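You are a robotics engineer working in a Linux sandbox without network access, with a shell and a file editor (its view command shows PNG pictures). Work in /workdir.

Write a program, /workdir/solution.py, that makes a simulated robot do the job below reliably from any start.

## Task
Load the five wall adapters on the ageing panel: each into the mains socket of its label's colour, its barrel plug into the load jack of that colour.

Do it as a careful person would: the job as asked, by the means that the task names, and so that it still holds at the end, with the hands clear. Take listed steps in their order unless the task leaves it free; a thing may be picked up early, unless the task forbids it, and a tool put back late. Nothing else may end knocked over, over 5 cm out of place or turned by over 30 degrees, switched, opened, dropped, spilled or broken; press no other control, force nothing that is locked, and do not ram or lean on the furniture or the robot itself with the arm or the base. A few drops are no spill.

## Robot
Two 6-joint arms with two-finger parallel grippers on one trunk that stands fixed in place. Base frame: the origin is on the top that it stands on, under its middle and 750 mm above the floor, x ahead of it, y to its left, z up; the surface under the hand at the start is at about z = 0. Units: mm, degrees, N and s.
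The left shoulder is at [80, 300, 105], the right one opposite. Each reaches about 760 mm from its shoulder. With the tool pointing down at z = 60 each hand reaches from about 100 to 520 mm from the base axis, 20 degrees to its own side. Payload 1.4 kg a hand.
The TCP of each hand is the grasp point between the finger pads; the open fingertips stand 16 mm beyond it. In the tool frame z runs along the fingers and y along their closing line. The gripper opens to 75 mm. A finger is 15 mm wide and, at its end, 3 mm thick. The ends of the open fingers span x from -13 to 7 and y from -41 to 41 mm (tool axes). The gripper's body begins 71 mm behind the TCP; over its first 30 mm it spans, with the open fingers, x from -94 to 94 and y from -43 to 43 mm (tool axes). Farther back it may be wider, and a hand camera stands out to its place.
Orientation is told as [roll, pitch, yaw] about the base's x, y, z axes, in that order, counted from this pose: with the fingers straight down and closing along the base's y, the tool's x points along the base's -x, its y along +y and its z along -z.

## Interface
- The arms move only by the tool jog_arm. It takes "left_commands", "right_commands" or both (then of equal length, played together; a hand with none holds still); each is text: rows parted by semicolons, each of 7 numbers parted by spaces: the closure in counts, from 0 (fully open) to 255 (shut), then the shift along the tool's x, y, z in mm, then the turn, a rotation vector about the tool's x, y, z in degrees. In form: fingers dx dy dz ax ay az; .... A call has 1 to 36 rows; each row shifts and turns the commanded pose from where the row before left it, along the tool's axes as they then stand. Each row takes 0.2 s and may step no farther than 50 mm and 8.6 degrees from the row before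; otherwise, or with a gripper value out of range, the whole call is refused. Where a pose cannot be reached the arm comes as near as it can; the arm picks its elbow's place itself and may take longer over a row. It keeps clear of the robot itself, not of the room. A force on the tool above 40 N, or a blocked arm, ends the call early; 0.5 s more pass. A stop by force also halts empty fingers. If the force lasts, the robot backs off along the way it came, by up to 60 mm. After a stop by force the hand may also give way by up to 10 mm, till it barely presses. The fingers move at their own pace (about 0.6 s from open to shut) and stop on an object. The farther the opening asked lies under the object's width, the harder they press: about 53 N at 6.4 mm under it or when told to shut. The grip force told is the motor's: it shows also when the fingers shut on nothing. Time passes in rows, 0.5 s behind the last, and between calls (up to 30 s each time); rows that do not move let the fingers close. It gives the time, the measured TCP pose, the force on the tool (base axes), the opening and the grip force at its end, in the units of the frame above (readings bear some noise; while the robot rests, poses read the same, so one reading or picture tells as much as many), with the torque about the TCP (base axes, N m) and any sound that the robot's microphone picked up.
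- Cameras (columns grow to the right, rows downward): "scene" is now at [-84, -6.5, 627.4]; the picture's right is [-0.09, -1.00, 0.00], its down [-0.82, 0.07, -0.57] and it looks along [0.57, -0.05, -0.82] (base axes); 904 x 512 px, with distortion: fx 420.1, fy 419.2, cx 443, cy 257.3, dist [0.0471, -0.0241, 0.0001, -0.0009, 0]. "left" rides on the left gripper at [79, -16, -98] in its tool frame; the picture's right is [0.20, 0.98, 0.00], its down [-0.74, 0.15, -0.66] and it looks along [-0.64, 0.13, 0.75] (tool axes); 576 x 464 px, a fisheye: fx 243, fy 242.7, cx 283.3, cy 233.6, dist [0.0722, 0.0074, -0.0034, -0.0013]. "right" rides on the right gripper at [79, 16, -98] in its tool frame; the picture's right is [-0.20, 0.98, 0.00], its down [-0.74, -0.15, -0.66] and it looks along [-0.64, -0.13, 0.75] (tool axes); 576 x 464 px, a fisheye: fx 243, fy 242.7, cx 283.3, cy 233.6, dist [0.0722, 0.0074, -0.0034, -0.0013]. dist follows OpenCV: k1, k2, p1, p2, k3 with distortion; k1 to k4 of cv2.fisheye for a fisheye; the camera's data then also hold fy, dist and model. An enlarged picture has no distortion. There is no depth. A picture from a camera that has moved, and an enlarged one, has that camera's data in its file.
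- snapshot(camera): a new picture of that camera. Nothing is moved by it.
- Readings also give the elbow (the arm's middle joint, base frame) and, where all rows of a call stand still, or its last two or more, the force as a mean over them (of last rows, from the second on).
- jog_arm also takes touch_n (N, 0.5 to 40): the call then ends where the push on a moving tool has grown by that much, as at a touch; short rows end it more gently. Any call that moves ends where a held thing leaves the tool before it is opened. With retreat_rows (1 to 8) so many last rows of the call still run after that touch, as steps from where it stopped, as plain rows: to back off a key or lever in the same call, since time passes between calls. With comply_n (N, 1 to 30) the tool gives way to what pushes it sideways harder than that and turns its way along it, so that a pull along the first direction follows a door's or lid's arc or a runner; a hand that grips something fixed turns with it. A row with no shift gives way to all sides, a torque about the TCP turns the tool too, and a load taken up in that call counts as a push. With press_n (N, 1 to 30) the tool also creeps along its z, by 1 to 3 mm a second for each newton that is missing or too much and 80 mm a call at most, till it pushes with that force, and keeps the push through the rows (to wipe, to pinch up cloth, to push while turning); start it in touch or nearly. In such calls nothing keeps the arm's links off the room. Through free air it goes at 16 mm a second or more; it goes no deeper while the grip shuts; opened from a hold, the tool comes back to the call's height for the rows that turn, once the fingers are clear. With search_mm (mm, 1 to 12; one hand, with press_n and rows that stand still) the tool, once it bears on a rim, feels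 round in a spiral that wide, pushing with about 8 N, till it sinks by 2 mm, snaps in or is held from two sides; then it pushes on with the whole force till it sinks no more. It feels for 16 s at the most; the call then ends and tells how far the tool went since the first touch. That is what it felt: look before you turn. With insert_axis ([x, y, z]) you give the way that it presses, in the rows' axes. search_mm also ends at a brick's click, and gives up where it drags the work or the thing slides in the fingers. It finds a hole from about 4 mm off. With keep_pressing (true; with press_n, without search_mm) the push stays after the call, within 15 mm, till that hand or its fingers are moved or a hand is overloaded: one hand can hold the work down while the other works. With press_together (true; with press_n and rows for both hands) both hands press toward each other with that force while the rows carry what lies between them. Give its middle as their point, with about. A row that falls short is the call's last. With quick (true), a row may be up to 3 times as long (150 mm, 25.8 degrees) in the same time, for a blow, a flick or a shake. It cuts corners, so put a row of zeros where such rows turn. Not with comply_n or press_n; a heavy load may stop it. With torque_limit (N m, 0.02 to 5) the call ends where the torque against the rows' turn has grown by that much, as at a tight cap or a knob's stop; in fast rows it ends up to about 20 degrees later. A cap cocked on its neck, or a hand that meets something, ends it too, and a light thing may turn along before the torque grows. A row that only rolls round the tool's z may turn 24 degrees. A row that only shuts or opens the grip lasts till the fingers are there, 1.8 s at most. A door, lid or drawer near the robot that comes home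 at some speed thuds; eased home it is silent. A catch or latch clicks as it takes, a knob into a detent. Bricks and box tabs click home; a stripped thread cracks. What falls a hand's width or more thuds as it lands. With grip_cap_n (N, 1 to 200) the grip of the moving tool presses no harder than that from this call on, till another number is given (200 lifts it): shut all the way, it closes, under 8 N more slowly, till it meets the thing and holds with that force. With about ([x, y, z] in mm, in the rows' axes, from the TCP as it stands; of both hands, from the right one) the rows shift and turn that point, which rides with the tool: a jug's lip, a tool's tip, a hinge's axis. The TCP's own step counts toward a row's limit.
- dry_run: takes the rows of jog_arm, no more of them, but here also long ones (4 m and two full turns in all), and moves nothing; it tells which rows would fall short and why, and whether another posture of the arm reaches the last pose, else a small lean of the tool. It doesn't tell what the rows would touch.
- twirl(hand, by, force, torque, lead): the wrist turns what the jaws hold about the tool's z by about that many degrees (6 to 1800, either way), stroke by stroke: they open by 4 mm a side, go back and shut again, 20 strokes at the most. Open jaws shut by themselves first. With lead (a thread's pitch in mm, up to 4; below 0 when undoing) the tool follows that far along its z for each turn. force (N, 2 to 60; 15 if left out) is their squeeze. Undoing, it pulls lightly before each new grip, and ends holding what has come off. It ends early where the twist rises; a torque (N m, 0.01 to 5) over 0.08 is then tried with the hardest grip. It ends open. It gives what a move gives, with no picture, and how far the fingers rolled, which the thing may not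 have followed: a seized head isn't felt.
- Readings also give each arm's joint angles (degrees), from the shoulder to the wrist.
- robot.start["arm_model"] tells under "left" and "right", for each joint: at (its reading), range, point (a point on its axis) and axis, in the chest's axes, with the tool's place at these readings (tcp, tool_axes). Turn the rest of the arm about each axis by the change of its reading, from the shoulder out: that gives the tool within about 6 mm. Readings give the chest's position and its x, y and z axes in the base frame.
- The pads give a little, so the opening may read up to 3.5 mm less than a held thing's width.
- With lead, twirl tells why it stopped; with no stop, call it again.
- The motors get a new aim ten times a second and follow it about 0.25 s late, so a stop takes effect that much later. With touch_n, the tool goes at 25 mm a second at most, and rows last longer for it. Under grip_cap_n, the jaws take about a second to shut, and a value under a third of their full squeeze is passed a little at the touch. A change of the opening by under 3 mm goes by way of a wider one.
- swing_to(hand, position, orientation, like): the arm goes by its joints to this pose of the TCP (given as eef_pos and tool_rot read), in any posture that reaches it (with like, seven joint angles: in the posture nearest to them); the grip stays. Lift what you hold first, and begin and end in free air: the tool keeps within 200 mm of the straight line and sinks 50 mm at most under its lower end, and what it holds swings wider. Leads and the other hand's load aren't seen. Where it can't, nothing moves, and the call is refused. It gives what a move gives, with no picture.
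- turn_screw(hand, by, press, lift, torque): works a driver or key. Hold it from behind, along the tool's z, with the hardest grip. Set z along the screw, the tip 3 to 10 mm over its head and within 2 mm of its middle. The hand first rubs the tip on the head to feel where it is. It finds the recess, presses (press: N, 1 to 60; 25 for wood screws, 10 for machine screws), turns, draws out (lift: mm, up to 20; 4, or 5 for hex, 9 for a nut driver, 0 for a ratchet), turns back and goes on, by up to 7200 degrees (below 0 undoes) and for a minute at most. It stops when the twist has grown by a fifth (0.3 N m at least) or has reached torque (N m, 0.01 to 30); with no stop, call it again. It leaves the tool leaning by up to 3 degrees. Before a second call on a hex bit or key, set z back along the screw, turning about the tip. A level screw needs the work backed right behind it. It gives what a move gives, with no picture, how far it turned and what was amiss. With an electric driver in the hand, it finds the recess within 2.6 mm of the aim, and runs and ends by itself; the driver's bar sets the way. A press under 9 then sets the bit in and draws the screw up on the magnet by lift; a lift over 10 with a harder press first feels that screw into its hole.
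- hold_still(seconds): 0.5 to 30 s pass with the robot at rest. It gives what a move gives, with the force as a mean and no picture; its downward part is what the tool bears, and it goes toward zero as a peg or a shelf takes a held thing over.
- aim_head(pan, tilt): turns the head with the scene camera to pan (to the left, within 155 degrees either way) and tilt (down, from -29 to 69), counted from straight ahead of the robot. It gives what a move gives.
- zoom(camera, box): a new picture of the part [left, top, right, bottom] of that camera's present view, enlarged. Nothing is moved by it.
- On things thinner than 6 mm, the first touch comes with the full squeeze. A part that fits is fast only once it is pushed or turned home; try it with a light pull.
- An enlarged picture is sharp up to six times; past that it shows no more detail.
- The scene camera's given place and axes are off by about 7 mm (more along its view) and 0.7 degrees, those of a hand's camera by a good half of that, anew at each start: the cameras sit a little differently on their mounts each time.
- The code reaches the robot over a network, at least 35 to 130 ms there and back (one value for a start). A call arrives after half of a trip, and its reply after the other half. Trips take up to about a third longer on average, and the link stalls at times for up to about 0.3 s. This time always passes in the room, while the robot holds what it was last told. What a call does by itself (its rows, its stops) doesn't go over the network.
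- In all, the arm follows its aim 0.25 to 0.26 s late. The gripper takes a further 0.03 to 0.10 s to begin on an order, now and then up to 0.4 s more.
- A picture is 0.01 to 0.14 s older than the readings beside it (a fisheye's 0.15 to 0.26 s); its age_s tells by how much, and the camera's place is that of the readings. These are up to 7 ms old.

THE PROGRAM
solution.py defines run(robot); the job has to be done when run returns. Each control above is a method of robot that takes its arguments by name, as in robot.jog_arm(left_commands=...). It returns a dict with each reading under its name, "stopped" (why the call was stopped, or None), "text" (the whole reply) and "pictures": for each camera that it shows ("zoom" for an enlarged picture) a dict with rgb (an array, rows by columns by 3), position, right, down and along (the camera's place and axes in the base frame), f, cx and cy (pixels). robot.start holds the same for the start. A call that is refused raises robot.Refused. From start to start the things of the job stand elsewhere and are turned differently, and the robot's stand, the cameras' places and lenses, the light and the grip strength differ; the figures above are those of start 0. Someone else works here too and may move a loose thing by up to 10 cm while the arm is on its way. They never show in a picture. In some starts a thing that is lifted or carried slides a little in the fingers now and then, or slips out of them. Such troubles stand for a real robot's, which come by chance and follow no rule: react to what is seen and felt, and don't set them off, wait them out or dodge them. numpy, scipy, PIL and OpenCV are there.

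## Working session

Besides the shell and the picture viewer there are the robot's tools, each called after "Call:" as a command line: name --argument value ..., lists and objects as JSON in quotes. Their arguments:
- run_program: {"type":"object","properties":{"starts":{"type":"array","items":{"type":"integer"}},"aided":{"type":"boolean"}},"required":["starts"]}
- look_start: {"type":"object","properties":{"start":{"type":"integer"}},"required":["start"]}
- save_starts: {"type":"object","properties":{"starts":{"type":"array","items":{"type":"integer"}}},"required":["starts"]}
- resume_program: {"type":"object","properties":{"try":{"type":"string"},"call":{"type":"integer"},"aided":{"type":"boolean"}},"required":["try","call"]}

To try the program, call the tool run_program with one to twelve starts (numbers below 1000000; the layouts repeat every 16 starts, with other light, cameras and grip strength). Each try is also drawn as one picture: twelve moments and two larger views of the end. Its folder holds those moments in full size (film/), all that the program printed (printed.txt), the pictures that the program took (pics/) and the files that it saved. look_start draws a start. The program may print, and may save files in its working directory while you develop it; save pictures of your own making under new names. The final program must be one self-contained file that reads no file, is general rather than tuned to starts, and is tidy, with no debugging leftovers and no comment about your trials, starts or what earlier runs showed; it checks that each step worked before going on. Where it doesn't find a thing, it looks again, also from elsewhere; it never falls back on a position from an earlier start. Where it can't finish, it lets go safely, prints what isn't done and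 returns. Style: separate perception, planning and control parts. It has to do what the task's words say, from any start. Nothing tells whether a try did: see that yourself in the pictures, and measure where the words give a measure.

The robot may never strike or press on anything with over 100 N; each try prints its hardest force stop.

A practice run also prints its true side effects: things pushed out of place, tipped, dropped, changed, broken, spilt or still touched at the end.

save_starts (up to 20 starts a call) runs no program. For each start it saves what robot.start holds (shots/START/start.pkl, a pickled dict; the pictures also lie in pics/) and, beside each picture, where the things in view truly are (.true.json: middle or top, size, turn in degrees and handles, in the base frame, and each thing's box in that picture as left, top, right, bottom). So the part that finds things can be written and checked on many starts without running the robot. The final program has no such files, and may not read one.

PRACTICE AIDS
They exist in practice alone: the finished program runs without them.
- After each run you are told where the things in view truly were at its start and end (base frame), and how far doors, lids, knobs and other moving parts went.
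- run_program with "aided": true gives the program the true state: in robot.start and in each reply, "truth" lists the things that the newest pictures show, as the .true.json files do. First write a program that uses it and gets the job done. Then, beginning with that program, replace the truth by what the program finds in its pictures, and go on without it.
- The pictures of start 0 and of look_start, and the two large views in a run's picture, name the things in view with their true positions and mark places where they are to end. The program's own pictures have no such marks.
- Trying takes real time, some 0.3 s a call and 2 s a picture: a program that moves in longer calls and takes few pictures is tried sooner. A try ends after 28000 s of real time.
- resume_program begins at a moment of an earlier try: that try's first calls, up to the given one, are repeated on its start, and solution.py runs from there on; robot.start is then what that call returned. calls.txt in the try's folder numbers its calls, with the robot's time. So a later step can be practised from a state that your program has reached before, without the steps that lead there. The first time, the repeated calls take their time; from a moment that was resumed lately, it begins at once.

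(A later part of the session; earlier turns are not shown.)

Call:
run_program --starts '[2000,2001,2002,2003,2004,2005,2006,2007,2008,2009,2010,2011]'

```text
start 2000: the program ran to its end; ended at 888 s after 787 calls; force stops 0; side effects: none; picture: runs/040_start2000/film.png
truly, at the start (base frame, mm): red-label adapter lead middle [250.0, 28.0, 4.0]; red-label wall adapter middle [335.0, 80.0, 13.0], turned -78.0 degrees; red-ring barrel plug middle [357.0, 25.0, 6.0], turned -78.0 degrees; yellow-label adapter lead middle [209.0, 183.0, 4.0]; yellow-label wall adapter middle [295.0, 235.0, 13.0], turned -79.0 degrees; yellow-ring barrel plug middle [316.0, 180.0, 6.0], turned -79.0 degrees; green-label adapter lead middle [185.0, -170.0, 4.0]; green-label wall adapter middle [282.0, -148.0, 13.0], turned -97.0 degrees; green-ring barrel plug middle [285.0, -207.0, 6.0], turned -97.0 degrees; blue-label adapter lead middle [228.0, -363.0, 4.0]; blue-label wall adapter middle [303.0, -297.0, 13.0], turned -68.0 degrees; blue-ring barrel plug middle [334.0, -347.0, 6.0], turned -68.0 degrees; white-label adapter lead middle [265.0, -93.0, 3.0]; white-label wall adapter middle [350.0, -51.0, 13.0], turned -75.0 degrees; white-ring barrel plug middle [375.0, -104.0, 6.0], turned -75.0 degrees; green terminal block middle [339.0, 443.0, 19.0], turned 0.0 degrees
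truly, at the end (base frame, mm): red-label adapter lead middle [309.0, 169.0, 21.0]; red-label wall adapter middle [398.0, 200.0, 42.0], turned -90.0 degrees; red-ring barrel plug middle [412.0, 148.0, 42.0], turned -90.0 degrees; yellow-label adapter lead middle [308.0, 59.0, 21.0]; yellow-label wall adapter middle [397.0, 86.0, 42.0], turned -90.0 degrees; yellow-ring barrel plug middle [412.0, 34.0, 42.0], turned -90.0 degrees; green-label adapter lead middle [309.0, -59.0, 21.0]; green-label wall adapter middle [397.0, -28.0, 42.0], turned -90.0 degrees; green-ring barrel plug middle [412.0, -80.0, 42.0], turned -90.0 degrees; blue-label adapter lead middle [309.0, -177.0, 21.0]; blue-label wall adapter middle [397.0, -142.0, 42.0], turned -90.0 degrees; blue-ring barrel plug middle [412.0, -194.0, 42.0], turned -90.0 degrees; white-label adapter lead middle [308.0, -281.0, 20.0]; white-label wall adapter middle [397.0, -256.0, 42.0], turned -90.0 degrees; white-ring barrel plug middle [412.0, -308.0, 42.0], turned -90.0 degrees; green terminal block middle [339.0, 443.0, 19.0], turned 0.0 degrees
Setback: the left arm was held up: stopped in row 9 (left hand): the held thing left the tool; the commanded pose is now the measured one.
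Setback: the left arm was held up: stopped in row 2 (left hand): the held thing left the tool; the commanded pose is now the measured one.
All five adapters and their plugs are home.

start 2001: the program ran to its end; ended at 821 s after 712 calls; force stops 0; side effects: none; picture: runs/040_start2001/film.png
truly, at the start (base frame, mm): red-label adapter lead middle [214.0, 111.0, 4.0]; red-label wall adapter middle [300.0, 163.0, 13.0], turned -78.0 degrees; red-ring barrel plug middle [321.0, 108.0, 6.0], turned -78.0 degrees; yellow-label adapter lead middle [211.0, 307.0, 4.0]; yellow-label wall adapter middle [307.0, 275.0, 13.0], turned -128.0 degrees; yellow-ring barrel plug middle [279.0, 223.0, 6.0], turned -128.0 degrees; green-label adapter lead middle [227.0, -128.0, 4.0]; green-label wall adapter middle [324.0, -106.0, 13.0], turned -97.0 degrees; green-ring barrel plug middle [328.0, -164.0, 6.0], turned -97.0 degrees; blue-label adapter lead middle [264.0, -337.0, 4.0]; blue-label wall adapter middle [329.0, -261.0, 13.0], turned -61.0 degrees; blue-ring barrel plug middle [367.0, -307.0, 6.0], turned -61.0 degrees; white-label adapter lead middle [233.0, -8.0, 4.0]; white-label wall adapter middle [323.0, 35.0, 13.0], turned -84.0 degrees; white-ring barrel plug middle [339.0, -21.0, 6.0], turned -84.0 degrees; green terminal block middle [339.0, 493.0, 19.0], turned 0.0 degrees
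truly, at the end (base frame, mm): red-label adapter lead middle [309.0, 219.0, 21.0]; red-label wall adapter middle [397.0, 250.0, 42.0], turned -90.0 degrees; red-ring barrel plug middle [412.0, 198.0, 42.0], turned -90.0 degrees; yellow-label adapter lead middle [308.0, 107.0, 21.0]; yellow-label wall adapter middle [397.0, 136.0, 42.0], turned -90.0 degrees; yellow-ring barrel plug middle [412.0, 84.0, 42.0], turned -90.0 degrees; green-label adapter lead middle [309.0, -9.0, 21.0]; green-label wall adapter middle [397.0, 22.0, 42.0], turned -90.0 degrees; green-ring barrel plug middle [412.0, -30.0, 42.0], turned -90.0 degrees; blue-label adapter lead middle [309.0, -128.0, 20.0]; blue-label wall adapter middle [397.0, -92.0, 42.0], turned -90.0 degrees; blue-ring barrel plug middle [412.0, -144.0, 42.0], turned -90.0 degrees; white-label adapter lead middle [309.0, -233.0, 21.0]; white-label wall adapter middle [398.0, -206.0, 42.0], turned -90.0 degrees; white-ring barrel plug middle [412.0, -258.0, 42.0], turned -90.0 degrees; green terminal block middle [339.0, 493.0, 19.0], turned 0.0 degrees
All five adapters and their plugs are home.

start 2002: the program ran to its end; ended at 847 s after 709 calls; force stops 0; side effects: none; picture: runs/040_start2002/film.png
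truly, at the start (base frame, mm): red-label adapter lead middle [219.0, 75.0, 4.0]; red-label wall adapter middle [274.0, 159.0, 13.0], turned -53.0 degrees; red-ring barrel plug middle [317.0, 119.0, 6.0], turned -53.0 degrees; yellow-label adapter lead middle [185.0, 324.0, 4.0]; yellow-label wall adapter middle [284.0, 310.0, 13.0], turned -117.0 degrees; yellow-ring barrel plug middle [267.0, 254.0, 6.0], turned -117.0 degrees; green-label adapter lead middle [257.0, -179.0, 4.0]; green-label wall adapter middle [339.0, -122.0, 13.0], turned -75.0 degrees; green-ring barrel plug middle [364.0, -175.0, 6.0], turned -75.0 degrees; blue-label adapter lead middle [250.0, -312.0, 4.0]; blue-label wall adapter middle [338.0, -264.0, 13.0], turned -81.0 degrees; blue-ring barrel plug middle [357.0, -320.0, 6.0], turned -81.0 degrees; white-label adapter lead middle [271.0, -9.0, 4.0]; white-label wall adapter middle [353.0, 49.0, 13.0], turned -74.0 degrees; white-ring barrel plug middle [378.0, -4.0, 6.0], turned -74.0 degrees; green terminal block middle [339.0, 493.0, 19.0], turned 0.0 degrees
truly, at the end (base frame, mm): red-label adapter lead middle [309.0, 219.0, 21.0]; red-label wall adapter middle [397.0, 250.0, 42.0], turned -90.0 degrees; red-ring barrel plug middle [412.0, 198.0, 42.0], turned -90.0 degrees; yellow-label adapter lead middle [308.0, 105.0, 21.0]; yellow-label wall adapter middle [397.0, 136.0, 42.0], turned -90.0 degrees; yellow-ring barrel plug middle [412.0, 84.0, 42.0], turned -90.0 degrees; green-label adapter lead middle [309.0, -9.0, 21.0]; green-label wall adapter middle [397.0, 22.0, 42.0], turned -90.0 degrees; green-ring barrel plug middle [412.0, -30.0, 42.0], turned -91.0 degrees; blue-label adapter lead middle [309.0, -128.0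, 20.0]; blue-label wall adapter middle [397.0, -92.0, 42.0], turned -90.0 degrees; blue-ring barrel plug middle [412.0, -144.0, 42.0], turned -90.0 degrees; white-label adapter lead middle [309.0, -234.0, 20.0]; white-label wall adapter middle [397.0, -206.0, 42.0], turned -90.0 degrees; white-ring barrel plug middle [412.0, -258.0, 42.0], turned -90.0 degrees; green terminal block middle [339.0, 493.0, 19.0], turned 0.0 degrees
Setback: the left arm was held up: stopped in row 3 (left hand): the held thing left the tool; the commanded pose is now the measured one.
All five adapters and their plugs are home.

start 2003: the program ran to its end; ended at 821 s after 714 calls; force stops 0; side effects: none; picture: runs/040_start2003/film.png
truly, at the start (base frame, mm): red-label adapter lead middle [265.0, 177.0, 4.0]; red-label wall adapter middle [350.0, 230.0, 13.0], turned -78.0 degrees; red-ring barrel plug middle [373.0, 175.0, 6.0], turned -78.0 degrees; yellow-label adapter lead middle [256.0, 315.0, 4.0]; yellow-label wall adapter middle [350.0, 349.0, 13.0], turned -90.0 degrees; yellow-ring barrel plug middle [361.0, 291.0, 6.0], turned -90.0 degrees; green-label adapter lead middle [197.0, -79.0, 4.0]; green-label wall adapter middle [289.0, -41.0, 13.0], turned -87.0 degrees; green-ring barrel plug middle [302.0, -99.0, 6.0], turned -87.0 degrees; blue-label adapter lead middle [235.0, -252.0, 4.0]; blue-label wall adapter middle [321.0, -202.0, 13.0], turned -79.0 degrees; blue-ring barrel plug middle [342.0, -257.0, 6.0], turned -79.0 degrees; white-label adapter lead middle [232.0, 13.0, 3.0]; white-label wall adapter middle [304.0, 74.0, 13.0], turned -61.0 degrees; white-ring barrel plug middle [341.0, 28.0, 6.0], turned -61.0 degrees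; burn-in chart middle [619.0, 237.0, 94.0], turned -86.0 degrees
truly, at the end (base frame, mm): red-label adapter lead middle [309.0, 269.0, 21.0]; red-label wall adapter middle [398.0, 300.0, 42.0], turned -90.0 degrees; red-ring barrel plug middle [412.0, 248.0, 42.0], turned -90.0 degrees; yellow-label adapter lead middle [308.0, 158.0, 21.0]; yellow-label wall adapter middle [397.0, 186.0, 42.0], turned -90.0 degrees; yellow-ring barrel plug middle [412.0, 134.0, 42.0], turned -90.0 degrees; green-label adapter lead middle [309.0, 41.0, 21.0]; green-label wall adapter middle [397.0, 72.0, 42.0], turned -90.0 degrees; green-ring barrel plug middle [412.0, 20.0, 42.0], turned -90.0 degrees; blue-label adapter lead middle [310.0, -79.0, 20.0]; blue-label wall adapter middle [397.0, -42.0, 42.0], turned -90.0 degrees; blue-ring barrel plug middle [412.0, -94.0, 42.0], turned -90.0 degrees; white-label adapter lead middle [308.0, -185.0, 21.0]; white-label wall adapter middle [397.0, -156.0, 42.0], turned -90.0 degrees; white-ring barrel plug middle [412.0, -208.0, 42.0], turned -90.0 degrees; green terminal block middle [339.0, 543.0, 19.0], turned 0.0 degrees
All five adapters and their plugs are home.

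start 2004: the program ran to its end; ended at 779 s after 699 calls; force stops 0; side effects: none; picture: runs/040_start2004/film.png
truly, at the start (base frame, mm): red-label adapter lead middle [217.0, 23.0, 4.0]; red-label wall adapter middle [294.0, 87.0, 13.0], turned -70.0 degrees; red-ring barrel plug middle [324.0, 36.0, 6.0], turned -70.0 degrees; yellow-label adapter lead middle [214.0, 156.0, 4.0]; yellow-label wall adapter middle [302.0, 204.0, 13.0], turned -81.0 degrees; yellow-ring barrel plug middle [321.0, 148.0, 6.0], turned -81.0 degrees; green-label adapter lead middle [193.0, -199.0, 4.0]; green-label wall adapter middle [276.0, -144.0, 13.0], turned -76.0 degrees; green-ring barrel plug middle [300.0, -198.0, 6.0], turned -76.0 degrees; blue-label adapter lead middle [190.0, -327.0, 4.0]; blue-label wall adapter middle [287.0, -304.0, 13.0], turned -97.0 degrees; blue-ring barrel plug middle [291.0, -363.0, 6.0], turned -97.0 degrees; white-label adapter lead middle [213.0, -49.0, 4.0]; white-label wall adapter middle [309.0, -22.0, 13.0], turned -94.0 degrees; white-ring barrel plug middle [316.0, -80.0, 6.0], turned -94.0 degrees; green terminal block middle [339.0, 443.0, 19.0], turned 0.0 degrees
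truly, at the end (base frame, mm): red-label adapter lead middle [309.0, 169.0, 21.0]; red-label wall adapter middle [397.0, 200.0, 42.0], turned -90.0 degrees; red-ring barrel plug middle [412.0, 148.0, 42.0], turned -90.0 degrees; yellow-label adapter lead middle [308.0, 59.0, 21.0]; yellow-label wall adapter middle [397.0, 86.0, 42.0], turned -90.0 degrees; yellow-ring barrel plug middle [412.0, 34.0, 42.0], turned -90.0 degrees; green-label adapter lead middle [309.0, -58.0, 21.0]; green-label wall adapter middle [397.0, -28.0, 42.0], turned -90.0 degrees; green-ring barrel plug middle [412.0, -80.0, 42.0], turned -90.0 degrees; blue-label adapter lead middle [309.0, -177.0, 20.0]; blue-label wall adapter middle [397.0, -142.0, 42.0], turned -90.0 degrees; blue-ring barrel plug middle [412.0, -194.0, 42.0], turned -90.0 degrees; white-label adapter lead middle [309.0, -291.0, 21.0]; white-label wall adapter middle [397.0, -256.0, 42.0], turned -90.0 degrees; white-ring barrel plug middle [412.0, -308.0, 42.0], turned -90.0 degrees; copper rod coil middle [275.0, 445.0, 23.0], turned -90.0 degrees
All five adapters and their plugs are home.

start 2005: the program ran to its end; ended at 797 s after 696 calls; force stops 0; side effects: none; picture: runs/040_start2005/film.png
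truly, at the start (base frame, mm): red-label adapter lead middle [250.0, 88.0, 4.0]; red-label wall adapter middle [346.0, 114.0, 13.0], turned -95.0 degrees; red-ring barrel plug middle [352.0, 56.0, 6.0], turned -95.0 degrees; yellow-label adapter lead middle [253.0, 313.0, 4.0]; yellow-label wall adapter middle [349.0, 285.0, 13.0], turned -126.0 degrees; yellow-ring barrel plug middle [324.0, 232.0, 6.0], turned -126.0 degrees; green-label adapter lead middle [258.0, -201.0, 4.0]; green-label wall adapter middle [341.0, -145.0, 13.0], turned -76.0 degrees; green-ring barrel plug middle [365.0, -199.0, 6.0], turned -76.0 degrees; blue-label adapter lead middle [200.0, -362.0, 4.0]; blue-label wall adapter middle [262.0, -284.0, 13.0], turned -58.0 degrees; blue-ring barrel plug middle [301.0, -328.0, 6.0], turned -58.0 degrees; white-label adapter lead middle [220.0, -77.0, 4.0]; white-label wall adapter middle [297.0, -13.0, 13.0], turned -70.0 degrees; white-ring barrel plug middle [327.0, -63.0, 6.0], turned -70.0 degrees; green terminal block middle [339.0, 443.0, 19.0], turned 0.0 degrees
truly, at the end (base frame, mm): red-label adapter lead middle [309.0, 169.0, 21.0]; red-label wall adapter middle [397.0, 200.0, 42.0], turned -90.0 degrees; red-ring barrel plug middle [412.0, 148.0, 42.0], turned -90.0 degrees; yellow-label adapter lead middle [308.0, 59.0, 22.0]; yellow-label wall adapter middle [398.0, 86.0, 42.0], turned -90.0 degrees; yellow-ring barrel plug middle [412.0, 34.0, 42.0], turned -90.0 degrees; green-label adapter lead middle [309.0, -58.0, 21.0]; green-label wall adapter middle [397.0, -28.0, 42.0], turned -90.0 degrees; green-ring barrel plug middle [412.0, -80.0, 42.0], turned -90.0 degrees; blue-label adapter lead middle [309.0, -177.0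, 20.0]; blue-label wall adapter middle [397.0, -142.0, 42.0], turned -90.0 degrees; blue-ring barrel plug middle [412.0, -194.0, 42.0], turned -90.0 degrees; white-label adapter lead middle [309.0, -286.0, 20.0]; white-label wall adapter middle [397.0, -256.0, 42.0], turned -90.0 degrees; white-ring barrel plug middle [412.0, -308.0, 42.0], turned -90.0 degrees; green terminal block middle [339.0, 443.0, 19.0], turned 0.0 degrees
All five adapters and their plugs are home.

start 2006: the program ran to its end; ended at 891 s after 755 calls; force stops 0; side effects: none; picture: runs/040_start2006/film.png
truly, at the start (base frame, mm): red-label adapter lead middle [250.0, 37.0, 4.0]; red-label wall adapter middle [336.0, 88.0, 13.0], turned -79.0 degrees; red-ring barrel plug middle [357.0, 33.0, 6.0], turned -79.0 degrees; yellow-label adapter lead middle [276.0, 249.0, 4.0]; yellow-label wall adapter middle [364.0, 295.0, 13.0], turned -82.0 degrees; yellow-ring barrel plug middle [382.0, 239.0, 6.0], turned -82.0 degrees; green-label adapter lead middle [213.0, -197.0, 4.0]; green-label wall adapter middle [306.0, -159.0, 13.0], turned -88.0 degrees; green-ring barrel plug middle [318.0, -217.0, 6.0], turned -88.0 degrees; blue-label adapter lead middle [247.0, -262.0, 4.0]; blue-label wall adapter middle [345.0, -284.0, 13.0], turned -122.0 degrees; blue-ring barrel plug middle [323.0, -338.0, 6.0], turned -122.0 degrees; white-label adapter lead middle [212.0, -52.0, 4.0]; white-label wall adapter middle [312.0, -41.0, 13.0], turned -104.0 degrees; white-ring barrel plug middle [308.0, -100.0, 6.0], turned -104.0 degrees; green terminal block middle [339.0, 443.0, 19.0], turned 0.0 degrees
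truly, at the end (base frame, mm): red-label adapter lead middle [309.0, 169.0, 21.0]; red-label wall adapter middle [398.0, 200.0, 42.0], turned -90.0 degrees; red-ring barrel plug middle [412.0, 148.0, 42.0], turned -90.0 degrees; yellow-label adapter lead middle [308.0, 58.0, 21.0]; yellow-label wall adapter middle [397.0, 86.0, 42.0], turned -90.0 degrees; yellow-ring barrel plug middle [412.0, 34.0, 42.0], turned -90.0 degrees; green-label adapter lead middle [320.0, -90.0, 32.0]; green-label wall adapter middle [397.0, -28.0, 42.0], turned -90.0 degrees; green-ring barrel plug middle [412.0, -80.0, 42.0], turned -90.0 degrees; blue-label adapter lead middle [349.0, -143.0, 27.0]; blue-label wall adapter middle [397.0, -142.0, 42.0], turned -90.0 degrees; blue-ring barrel plug middle [412.0, -194.0, 42.0], turned -90.0 degrees; white-label adapter lead middle [310.0, -275.0, 21.0]; white-label wall adapter middle [397.0, -256.0, 42.0], turned -90.0 degrees; white-ring barrel plug middle [412.0, -308.0, 42.0], turned -90.0 degrees; green terminal block middle [339.0, 443.0, 19.0], turned 0.0 degrees
Setback: the left arm was held up: stopped in row 2 (left hand): the held thing left the tool; the commanded pose is now the measured one.
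Setback: the blue adapter has slid too far in the fingers.
All five adapters and their plugs are home.

start 2007: the program ran to its end; ended at 755 s after 700 calls; force stops 0; side effects: none; picture: runs/040_start2007/film.png
truly, at the start (base frame, mm): red-label adapter lead middle [243.0, 110.0, 4.0]; red-label wall adapter middle [339.0, 136.0, 13.0], turned -94.0 degrees; red-ring barrel plug middle [345.0, 78.0, 6.0], turned -94.0 degrees; yellow-label adapter lead middle [219.0, 208.0, 4.0]; yellow-label wall adapter middle [302.0, 263.0, 13.0], turned -76.0 degrees; yellow-ring barrel plug middle [326.0, 209.0, 6.0], turned -76.0 degrees; green-label adapter lead middle [233.0, -175.0, 4.0]; green-label wall adapter middle [328.0, -144.0, 13.0], turned -92.0 degrees; green-ring barrel plug middle [337.0, -203.0, 6.0], turned -92.0 degrees; blue-label adapter lead middle [253.0, -328.0, 4.0]; blue-label wall adapter middle [352.0, -309.0, 13.0], turned -99.0 degrees; blue-ring barrel plug middle [353.0, -368.0, 6.0], turned -99.0 degrees; white-label adapter lead middle [262.0, -74.0, 4.0]; white-label wall adapter middle [358.0, -44.0, 13.0], turned -92.0 degrees; white-ring barrel plug middle [366.0, -102.0, 6.0], turned -92.0 degrees; green terminal block middle [339.0, 443.0, 19.0], turned 0.0 degrees
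truly, at the end (base frame, mm): red-label adapter lead middle [309.0, 169.0, 21.0]; red-label wall adapter middle [397.0, 200.0, 42.0], turned -90.0 degrees; red-ring barrel plug middle [412.0, 148.0, 42.0], turned -90.0 degrees; yellow-label adapter lead middle [308.0, 59.0, 21.0]; yellow-label wall adapter middle [397.0, 86.0, 42.0], turned -90.0 degrees; yellow-ring barrel plug middle [412.0, 34.0, 42.0], turned -90.0 degrees; green-label adapter lead middle [309.0, -59.0, 21.0]; green-label wall adapter middle [397.0, -28.0, 42.0], turned -90.0 degrees; green-ring barrel plug middle [412.0, -80.0, 42.0], turned -90.0 degrees; blue-label adapter lead middle [309.0, -178.0, 21.0]; blue-label wall adapter middle [397.0, -142.0, 42.0], turned -90.0 degrees; blue-ring barrel plug middle [412.0, -194.0, 42.0], turned -90.0 degrees; white-label adapter lead middle [308.0, -289.0, 21.0]; white-label wall adapter middle [397.0, -256.0, 42.0], turned -90.0 degrees; white-ring barrel plug middle [412.0, -308.0, 42.0], turned -90.0 degrees; copper rod coil middle [275.0, 445.0, 23.0], turned -90.0 degrees
All five adapters and their plugs are home.

start 2008: the program ran to its end; ended at 762 s after 695 calls; force stops 0; side effects: none; picture: runs/040_start2008/film.png
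truly, at the start (base frame, mm): red-label adapter lead middle [264.0, 106.0, 4.0]; red-label wall adapter middle [360.0, 136.0, 13.0], turned -92.0 degrees; red-ring barrel plug middle [367.0, 78.0, 6.0], turned -92.0 degrees; yellow-label adapter lead middle [258.0, 229.0, 4.0]; yellow-label wall adapter middle [340.0, 288.0, 13.0], turned -74.0 degrees; yellow-ring barrel plug middle [365.0, 235.0, 6.0], turned -74.0 degrees; green-label adapter lead middle [226.0, -202.0, 4.0]; green-label wall adapter middle [311.0, -149.0, 13.0], turned -78.0 degrees; green-ring barrel plug middle [334.0, -204.0, 6.0], turned -78.0 degrees; blue-label adapter lead middle [243.0, -341.0, 4.0]; blue-label wall adapter middle [340.0, -316.0, 13.0], turned -95.0 degrees; blue-ring barrel plug middle [345.0, -374.0, 6.0], turned -95.0 degrees; white-label adapter lead middle [252.0, -94.0, 4.0]; white-label wall adapter middle [315.0, -17.0, 13.0], turned -59.0 degrees; white-ring barrel plug middle [353.0, -61.0, 6.0], turned -59.0 degrees; green terminal block middle [339.0, 443.0, 19.0], turned 0.0 degrees
truly, at the end (base frame, mm): red-label adapter lead middle [309.0, 169.0, 21.0]; red-label wall adapter middle [397.0, 200.0, 42.0], turned -90.0 degrees; red-ring barrel plug middle [412.0, 148.0, 42.0], turned -90.0 degrees; yellow-label adapter lead middle [308.0, 59.0, 21.0]; yellow-label wall adapter middle [397.0, 86.0, 42.0], turned -90.0 degrees; yellow-ring barrel plug middle [412.0, 34.0, 42.0], turned -90.0 degrees; green-label adapter lead middle [309.0, -59.0, 21.0]; green-label wall adapter middle [397.0, -28.0, 42.0], turned -90.0 degrees; green-ring barrel plug middle [412.0, -80.0, 42.0], turned -90.0 degrees; blue-label adapter lead middle [310.0, -179.0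, 20.0]; blue-label wall adapter middle [397.0, -142.0, 42.0], turned -90.0 degrees; blue-ring barrel plug middle [412.0, -194.0, 42.0], turned -90.0 degrees; white-label adapter lead middle [309.0, -287.0, 21.0]; white-label wall adapter middle [398.0, -256.0, 42.0], turned -90.0 degrees; white-ring barrel plug middle [412.0, -308.0, 42.0], turned -90.0 degrees; copper rod coil middle [275.0, 445.0, 23.0], turned -90.0 degrees
All five adapters and their plugs are home.

start 2009: the program ran to its end; ended at 775 s after 679 calls; force stops 0; side effects: none; picture: runs/040_start2009/film.png
truly, at the start (base frame, mm): red-label adapter lead middle [231.0, 120.0, 4.0]; red-label wall adapter middle [325.0, 154.0, 13.0], turned -90.0 degrees; red-ring barrel plug middle [335.0, 96.0, 6.0], turned -90.0 degrees; yellow-label adapter lead middle [231.0, 252.0, 4.0]; yellow-label wall adapter middle [317.0, 303.0, 13.0], turned -79.0 degrees; yellow-ring barrel plug middle [338.0, 248.0, 6.0], turned -79.0 degrees; green-label adapter lead middle [253.0, -143.0, 4.0]; green-label wall adapter middle [334.0, -83.0, 13.0], turned -73.0 degrees; green-ring barrel plug middle [361.0, -136.0, 6.0], turned -73.0 degrees; blue-label adapter lead middle [203.0, -329.0, 4.0]; blue-label wall adapter middle [272.0, -257.0, 13.0], turned -63.0 degrees; blue-ring barrel plug middle [308.0, -304.0, 6.0], turned -63.0 degrees; white-label adapter lead middle [262.0, 7.0, 4.0]; white-label wall adapter middle [358.0, 36.0, 13.0], turned -93.0 degrees; white-ring barrel plug middle [365.0, -22.0, 6.0], turned -93.0 degrees; green terminal block middle [339.0, 493.0, 19.0], turned 0.0 degrees
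truly, at the end (base frame, mm): red-label adapter lead middle [309.0, 219.0, 21.0]; red-label wall adapter middle [398.0, 250.0, 42.0], turned -90.0 degrees; red-ring barrel plug middle [412.0, 198.0, 42.0], turned -90.0 degrees; yellow-label adapter lead middle [308.0, 108.0, 21.0]; yellow-label wall adapter middle [398.0, 136.0, 42.0], turned -90.0 degrees; yellow-ring barrel plug middle [412.0, 84.0, 42.0], turned -90.0 degrees; green-label adapter lead middle [309.0, -8.0, 21.0]; green-label wall adapter middle [397.0, 22.0, 42.0], turned -90.0 degrees; green-ring barrel plug middle [412.0, -30.0, 42.0], turned -90.0 degrees; blue-label adapter lead middle [309.0, -127.0, 21.0]; blue-label wall adapter middle [397.0, -92.0, 42.0], turned -90.0 degrees; blue-ring barrel plug middle [412.0, -144.0, 42.0], turned -90.0 degrees; white-label adapter lead middle [309.0, -236.0, 20.0]; white-label wall adapter middle [397.0, -206.0, 42.0], turned -90.0 degrees; white-ring barrel plug middle [412.0, -258.0, 42.0], turned -90.0 degrees; green terminal block middle [339.0, 493.0, 19.0], turned 0.0 degrees
All five adapters and their plugs are home.

start 2010: the program ran to its end; ended at 760 s after 692 calls; force stops 0; side effects: none; picture: runs/040_start2010/film.png
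truly, at the start (base frame, mm): red-label adapter lead middle [175.0, 69.0, 4.0]; red-label wall adapter middle [272.0, 93.0, 13.0], turned -96.0 degrees; red-ring barrel plug middle [276.0, 35.0, 6.0], turned -96.0 degrees; yellow-label adapter lead middle [230.0, 167.0, 3.0]; yellow-label wall adapter middle [313.0, 208.0, 13.0], turned -73.0 degrees; yellow-ring barrel plug middle [340.0, 156.0, 6.0], turned -73.0 degrees; green-label adapter lead middle [208.0, -193.0, 4.0]; green-label wall adapter middle [298.0, -149.0, 13.0], turned -84.0 degrees; green-ring barrel plug middle [314.0, -205.0, 6.0], turned -84.0 degrees; blue-label adapter lead middle [198.0, -312.0, 4.0]; blue-label wall adapter middle [297.0, -301.0, 13.0], turned -103.0 degrees; blue-ring barrel plug middle [294.0, -359.0, 6.0], turned -103.0 degrees; white-label adapter lead middle [247.0, -70.0, 4.0]; white-label wall adapter middle [339.0, -31.0, 13.0], turned -86.0 degrees; white-ring barrel plug middle [353.0, -88.0, 6.0], turned -86.0 degrees; green terminal block middle [339.0, 443.0, 19.0], turned 0.0 degrees
truly, at the end (base frame, mm): red-label adapter lead middle [309.0, 170.0, 21.0]; red-label wall adapter middle [398.0, 200.0, 42.0], turned -90.0 degrees; red-ring barrel plug middle [412.0, 148.0, 42.0], turned -90.0 degrees; yellow-label adapter lead middle [308.0, 54.0, 21.0]; yellow-label wall adapter middle [397.0, 86.0, 42.0], turned -90.0 degrees; yellow-ring barrel plug middle [412.0, 34.0, 42.0], turned -90.0 degrees; green-label adapter lead middle [309.0, -58.0, 21.0]; green-label wall adapter middle [397.0, -28.0, 42.0], turned -91.0 degrees; green-ring barrel plug middle [412.0, -80.0, 42.0], turned -90.0 degrees; blue-label adapter lead middle [309.0, -177.0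, 20.0]; blue-label wall adapter middle [397.0, -142.0, 42.0], turned -90.0 degrees; blue-ring barrel plug middle [412.0, -194.0, 42.0], turned -90.0 degrees; white-label adapter lead middle [310.0, -295.0, 21.0]; white-label wall adapter middle [398.0, -256.0, 42.0], turned -90.0 degrees; white-ring barrel plug middle [412.0, -308.0, 42.0], turned -90.0 degrees; green terminal block middle [339.0, 443.0, 19.0], turned 0.0 degrees
All five adapters and their plugs are home.

start 2011: the program ran to its end; ended at 875 s after 782 calls; force stops 0; side effects: none; picture: runs/040_start2011/film.png
truly, at the start (base frame, mm): red-label adapter lead middle [201.0, 189.0, 4.0]; red-label wall adapter middle [301.0, 196.0, 13.0], turned -106.0 degrees; red-ring barrel plug middle [295.0, 137.0, 6.0], turned -106.0 degrees; yellow-label adapter lead middle [234.0, 238.0, 4.0]; yellow-label wall adapter middle [298.0, 316.0, 13.0], turned -59.0 degrees; yellow-ring barrel plug middle [336.0, 272.0, 6.0], turned -59.0 degrees; green-label adapter lead middle [232.0, -137.0, 4.0]; green-label wall adapter middle [300.0, -63.0, 13.0], turned -63.0 degrees; green-ring barrel plug middle [336.0, -110.0, 6.0], turned -63.0 degrees; blue-label adapter lead middle [246.0, -190.0, 4.0]; blue-label wall adapter middle [346.0, -186.0, 13.0], turned -107.0 degrees; blue-ring barrel plug middle [339.0, -245.0, 6.0], turned -107.0 degrees; white-label adapter lead middle [238.0, 55.0, 4.0]; white-label wall adapter middle [335.0, 79.0, 13.0], turned -96.0 degrees; white-ring barrel plug middle [340.0, 20.0, 6.0], turned -96.0 degrees; burn-in chart middle [629.0, 241.0, 94.0], turned -94.0 degrees
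truly, at the end (base frame, mm): red-label adapter lead middle [339.0, 231.0, 34.0]; red-label wall adapter middle [397.0, 300.0, 42.0], turned -90.0 degrees; red-ring barrel plug middle [412.0, 248.0, 42.0], turned -90.0 degrees; yellow-label adapter lead middle [330.0, 192.0, 36.0]; yellow-label wall adapter middle [397.0, 186.0, 42.0], turned -90.0 degrees; yellow-ring barrel plug middle [412.0, 134.0, 42.0], turned 166.0 degrees; green-label adapter lead middle [328.0, 5.0, 21.0]; green-label wall adapter middle [397.0, 72.0, 42.0], turned -90.0 degrees; green-ring barrel plug middle [412.0, 20.0, 42.0], turned -90.0 degrees; blue-label adapter lead middle [338.0, -51.0, 22.0]; blue-label wall adapter middle [398.0, -42.0, 42.0], turned -90.0 degrees; blue-ring barrel plug middle [412.0, -94.0, 42.0], turned -90.0 degrees; white-label adapter lead middle [311.0, -169.0, 20.0]; white-label wall adapter middle [397.0, -156.0, 42.0], turned -90.0 degrees; white-ring barrel plug middle [412.0, -208.0, 42.0], turned -90.0 degrees; green terminal block middle [339.0, 543.0, 19.0], turned 0.0 degrees
All five adapters and their plugs are home.
```

```bash
cd /workdir; md5sum solution.py work/final.py; wc -l solution.py; ls runs | tail -15; ls runs/040_start2006
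```

```text
6e2ad6c95fea4c4a6706c85219a93b5a  solution.py
6e2ad6c95fea4c4a6706c85219a93b5a  work/final.py
1884 solution.py
039_start507
039_start509
039_start510
040_start2000
040_start2001
040_start2002
040_start2003
040_start2004
040_start2005
040_start2006
040_start2007
040_start2008
040_start2009
040_start2010
040_start2011
calls.txt
film
film.png
pics
printed.txt
solution.py
```

View /workdir/runs/040_start2006/film.png

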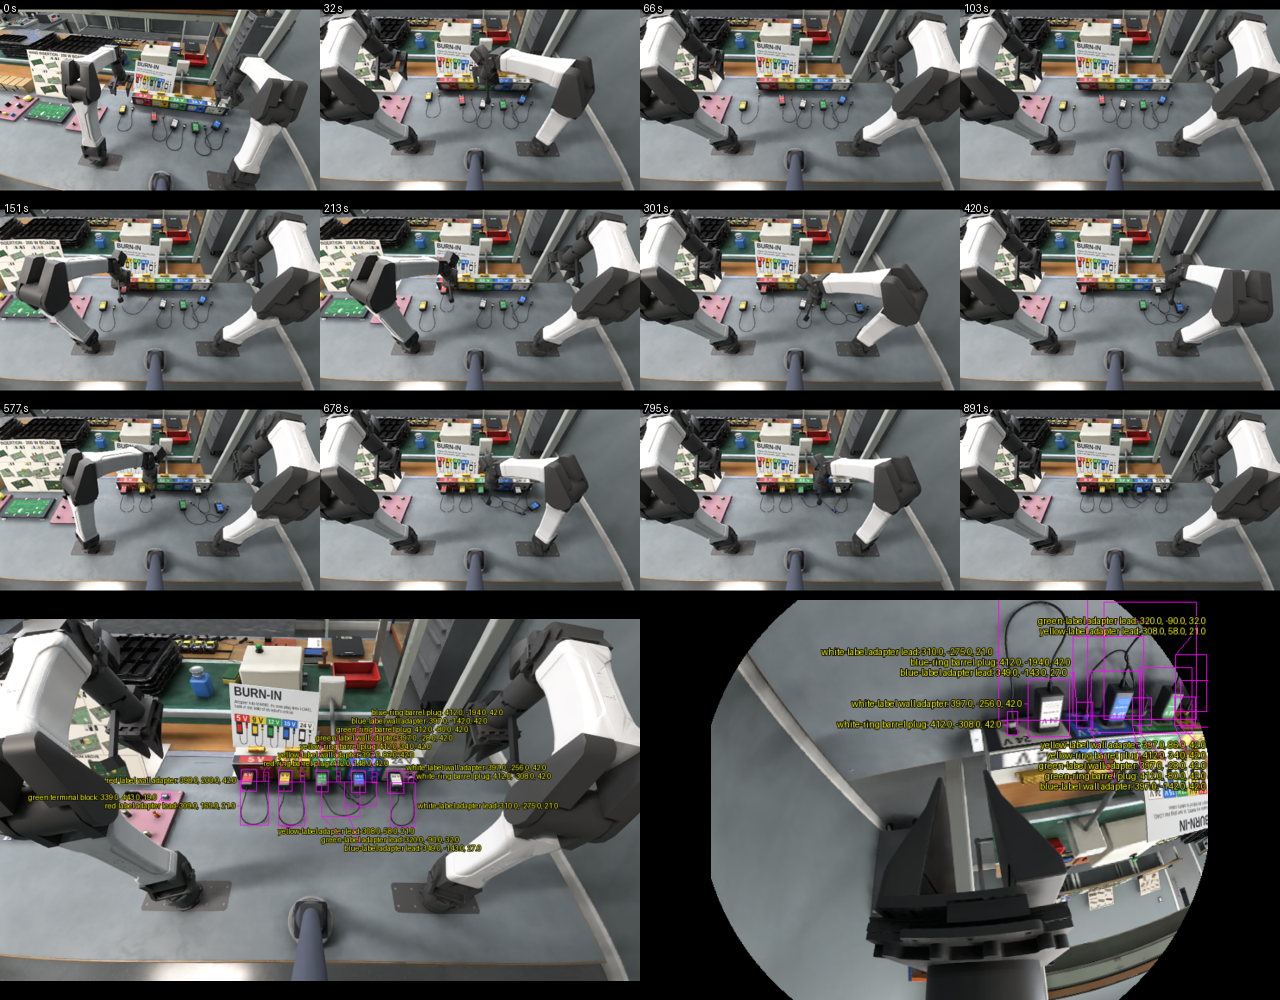

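Call:
run_program --starts '[2012,2013,2014,2015]'

```text
start 2012: the program ran to its end; ended at 830 s after 699 calls; force stops 0; side effects: none; picture: runs/041_start2012/film.png
truly, at the start (base frame, mm): red-label adapter lead middle [198.0, 34.0, 4.0]; red-label wall adapter middle [281.0, 91.0, 13.0], turned -76.0 degrees; red-ring barrel plug middle [305.0, 37.0, 6.0], turned -76.0 degrees; yellow-label adapter lead middle [255.0, 237.0, 4.0]; yellow-label wall adapter middle [352.0, 260.0, 13.0], turned -97.0 degrees; yellow-ring barrel plug middle [356.0, 201.0, 6.0], turned -97.0 degrees; green-label adapter lead middle [205.0, -197.0, 4.0]; green-label wall adapter middle [302.0, -170.0, 13.0], turned -94.0 degrees; green-ring barrel plug middle [308.0, -228.0, 6.0], turned -94.0 degrees; blue-label adapter lead middle [244.0, -314.0, 4.0]; blue-label wall adapter middle [344.0, -314.0, 13.0], turned -110.0 degrees; blue-ring barrel plug middle [334.0, -372.0, 6.0], turned -110.0 degrees; white-label adapter lead middle [245.0, -115.0, 4.0]; white-label wall adapter middle [322.0, -51.0, 13.0], turned -70.0 degrees; white-ring barrel plug middle [351.0, -102.0, 6.0], turned -70.0 degrees; green terminal block middle [339.0, 443.0, 19.0], turned 0.0 degrees
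truly, at the end (base frame, mm): red-label adapter lead middle [309.0, 169.0, 21.0]; red-label wall adapter middle [397.0, 200.0, 42.0], turned -90.0 degrees; red-ring barrel plug middle [412.0, 148.0, 42.0], turned -90.0 degrees; yellow-label adapter lead middle [308.0, 55.0, 21.0]; yellow-label wall adapter middle [397.0, 86.0, 42.0], turned -90.0 degrees; yellow-ring barrel plug middle [412.0, 34.0, 42.0], turned -90.0 degrees; green-label adapter lead middle [309.0, -59.0, 21.0]; green-label wall adapter middle [397.0, -28.0, 42.0], turned -90.0 degrees; green-ring barrel plug middle [412.0, -80.0, 42.0], turned -90.0 degrees; blue-label adapter lead middle [309.0, -177.0, 20.0]; blue-label wall adapter middle [397.0, -142.0, 42.0], turned -90.0 degrees; blue-ring barrel plug middle [412.0, -194.0, 42.0], turned -90.0 degrees; white-label adapter lead middle [309.0, -285.0, 20.0]; white-label wall adapter middle [397.0, -256.0, 42.0], turned -90.0 degrees; white-ring barrel plug middle [412.0, -308.0, 42.0], turned -90.0 degrees; green terminal block middle [339.0, 443.0, 19.0], turned 0.0 degrees
All five adapters and their plugs are home.

start 2013: the program ran to its end; ended at 776 s after 707 calls; force stops 0; side effects: none; picture: runs/041_start2013/film.png
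truly, at the start (base frame, mm): red-label adapter lead middle [255.0, 150.0, 4.0]; red-label wall adapter middle [346.0, 191.0, 13.0], turned -85.0 degrees; red-ring barrel plug middle [361.0, 134.0, 6.0], turned -85.0 degrees; yellow-label adapter lead middle [162.0, 316.0, 4.0]; yellow-label wall adapter middle [259.0, 339.0, 13.0], turned -96.0 degrees; yellow-ring barrel plug middle [263.0, 281.0, 6.0], turned -96.0 degrees; green-label adapter lead middle [242.0, -83.0, 4.0]; green-label wall adapter middle [340.0, -65.0, 13.0], turned -99.0 degrees; green-ring barrel plug middle [341.0, -124.0, 6.0], turned -99.0 degrees; blue-label adapter lead middle [257.0, -210.0, 4.0]; blue-label wall adapter middle [357.0, -201.0, 13.0], turned -105.0 degrees; blue-ring barrel plug middle [352.0, -260.0, 6.0], turned -105.0 degrees; white-label adapter lead middle [259.0, 23.0, 4.0]; white-label wall adapter middle [355.0, 51.0, 13.0], turned -94.0 degrees; white-ring barrel plug middle [362.0, -7.0, 6.0], turned -94.0 degrees; burn-in chart middle [624.0, 211.0, 94.0], turned -83.0 degrees
truly, at the end (base frame, mm): red-label adapter lead middle [309.0, 269.0, 21.0]; red-label wall adapter middle [397.0, 300.0, 42.0], turned -90.0 degrees; red-ring barrel plug middle [412.0, 248.0, 42.0], turned -90.0 degrees; yellow-label adapter lead middle [308.0, 159.0, 22.0]; yellow-label wall adapter middle [397.0, 186.0, 42.0], turned -90.0 degrees; yellow-ring barrel plug middle [412.0, 134.0, 42.0], turned -90.0 degrees; green-label adapter lead middle [309.0, 40.0, 21.0]; green-label wall adapter middle [397.0, 72.0, 42.0], turned -90.0 degrees; green-ring barrel plug middle [412.0, 20.0, 42.0], turned -90.0 degrees; blue-label adapter lead middle [309.0, -78.0, 20.0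]; blue-label wall adapter middle [397.0, -42.0, 42.0], turned -90.0 degrees; blue-ring barrel plug middle [412.0, -94.0, 42.0], turned -90.0 degrees; white-label adapter lead middle [308.0, -187.0, 21.0]; white-label wall adapter middle [397.0, -156.0, 42.0], turned -90.0 degrees; white-ring barrel plug middle [412.0, -208.0, 42.0], turned -90.0 degrees; green terminal block middle [339.0, 543.0, 19.0], turned 0.0 degrees
All five adapters and their plugs are home.

start 2014: the program ran to its end; ended at 915 s after 779 calls; force stops 3, the hardest at 51 N; side effects: none; picture: runs/041_start2014/film.png
truly, at the start (base frame, mm): red-label adapter lead middle [195.0, 126.0, 4.0]; red-label wall adapter middle [274.0, 187.0, 13.0], turned -72.0 degrees; red-ring barrel plug middle [302.0, 135.0, 6.0], turned -72.0 degrees; yellow-label adapter lead middle [256.0, 327.0, 4.0]; yellow-label wall adapter middle [334.0, 389.0, 13.0], turned -71.0 degrees; yellow-ring barrel plug middle [362.0, 337.0, 6.0], turned -71.0 degrees; green-label adapter lead middle [234.0, -105.0, 4.0]; green-label wall adapter middle [330.0, -80.0, 13.0], turned -94.0 degrees; green-ring barrel plug middle [336.0, -139.0, 6.0], turned -94.0 degrees; blue-label adapter lead middle [261.0, -255.0, 4.0]; blue-label wall adapter middle [354.0, -218.0, 13.0], turned -88.0 degrees; blue-ring barrel plug middle [366.0, -276.0, 6.0], turned -88.0 degrees; white-label adapter lead middle [225.0, -27.0, 4.0]; white-label wall adapter middle [298.0, 41.0, 13.0], turned -66.0 degrees; white-ring barrel plug middle [331.0, -8.0, 6.0], turned -66.0 degrees; burn-in chart middle [622.0, 224.0, 94.0], turned -93.0 degrees
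truly, at the end (base frame, mm): red-label adapter lead middle [309.0, 269.0, 21.0]; red-label wall adapter middle [397.0, 300.0, 42.0], turned -90.0 degrees; red-ring barrel plug middle [412.0, 248.0, 42.0], turned -90.0 degrees; yellow-label adapter lead middle [308.0, 160.0, 22.0]; yellow-label wall adapter middle [398.0, 186.0, 42.0], turned -90.0 degrees; yellow-ring barrel plug middle [412.0, 134.0, 42.0], turned -90.0 degrees; green-label adapter lead middle [378.0, 29.0, 43.0]; green-label wall adapter middle [396.0, 71.0, 42.0], turned -88.0 degrees; green-ring barrel plug middle [412.0, 20.0, 42.0], turned -97.0 degrees; blue-label adapter lead middle [310.0, -79.0, 21.0]; blue-label wall adapter middle [397.0, -42.0, 42.0], turned -90.0 degrees; blue-ring barrel plug middle [412.0, -94.0, 42.0], turned -90.0 degrees; white-label adapter lead middle [309.0, -187.0, 21.0]; white-label wall adapter middle [397.0, -156.0, 42.0], turned -90.0 degrees; white-ring barrel plug middle [412.0, -208.0, 42.0], turned -90.0 degrees; green terminal block middle [339.0, 543.0, 19.0], turned 0.0 degrees
Setback: the left arm was held up: stopped in row 3 (left hand): the held thing left the tool; the commanded pose is now the measured one.
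All five adapters and their plugs are home.

start 2015: the program ran to its end; ended at 754 s after 669 calls; force stops 0; side effects: none; picture: runs/041_start2015/film.png
truly, at the start (base frame, mm): red-label adapter lead middle [227.0, 54.0, 4.0]; red-label wall adapter middle [311.0, 108.0, 13.0], turned -77.0 degrees; red-ring barrel plug middle [334.0, 54.0, 6.0], turned -77.0 degrees; yellow-label adapter lead middle [214.0, 189.0, 4.0]; yellow-label wall adapter middle [307.0, 226.0, 13.0], turned -88.0 degrees; yellow-ring barrel plug middle [320.0, 169.0, 6.0], turned -88.0 degrees; green-label adapter lead middle [195.0, -176.0, 4.0]; green-label wall adapter middle [286.0, -133.0, 13.0], turned -85.0 degrees; green-ring barrel plug middle [302.0, -190.0, 6.0], turned -85.0 degrees; blue-label adapter lead middle [267.0, -399.0, 4.0]; blue-label wall adapter middle [345.0, -337.0, 13.0], turned -71.0 degrees; blue-ring barrel plug middle [374.0, -388.0, 6.0], turned -71.0 degrees; white-label adapter lead middle [233.0, -18.0, 4.0]; white-label wall adapter middle [332.0, 2.0, 13.0], turned -98.0 degrees; white-ring barrel plug middle [334.0, -56.0, 6.0], turned -98.0 degrees; green terminal block middle [339.0, 443.0, 19.0], turned 0.0 degrees
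truly, at the end (base frame, mm): red-label adapter lead middle [309.0, 169.0, 21.0]; red-label wall adapter middle [397.0, 200.0, 42.0], turned -90.0 degrees; red-ring barrel plug middle [412.0, 148.0, 42.0], turned -90.0 degrees; yellow-label adapter lead middle [308.0, 59.0, 21.0]; yellow-label wall adapter middle [397.0, 86.0, 42.0], turned -90.0 degrees; yellow-ring barrel plug middle [412.0, 34.0, 42.0], turned -90.0 degrees; green-label adapter lead middle [309.0, -59.0, 21.0]; green-label wall adapter middle [398.0, -28.0, 42.0], turned -90.0 degrees; green-ring barrel plug middle [412.0, -80.0, 42.0], turned -90.0 degrees; blue-label adapter lead middle [310.0, -179.0, 20.0]; blue-label wall adapter middle [397.0, -142.0, 42.0], turned -90.0 degrees; blue-ring barrel plug middle [412.0, -194.0, 42.0], turned -90.0 degrees; white-label adapter lead middle [309.0, -287.0, 21.0]; white-label wall adapter middle [398.0, -256.0, 42.0], turned -90.0 degrees; white-ring barrel plug middle [412.0, -308.0, 42.0], turned -90.0 degrees; green terminal block middle [339.0, 443.0, 19.0], turned 0.0 degrees
All five adapters and their plugs are home.
```

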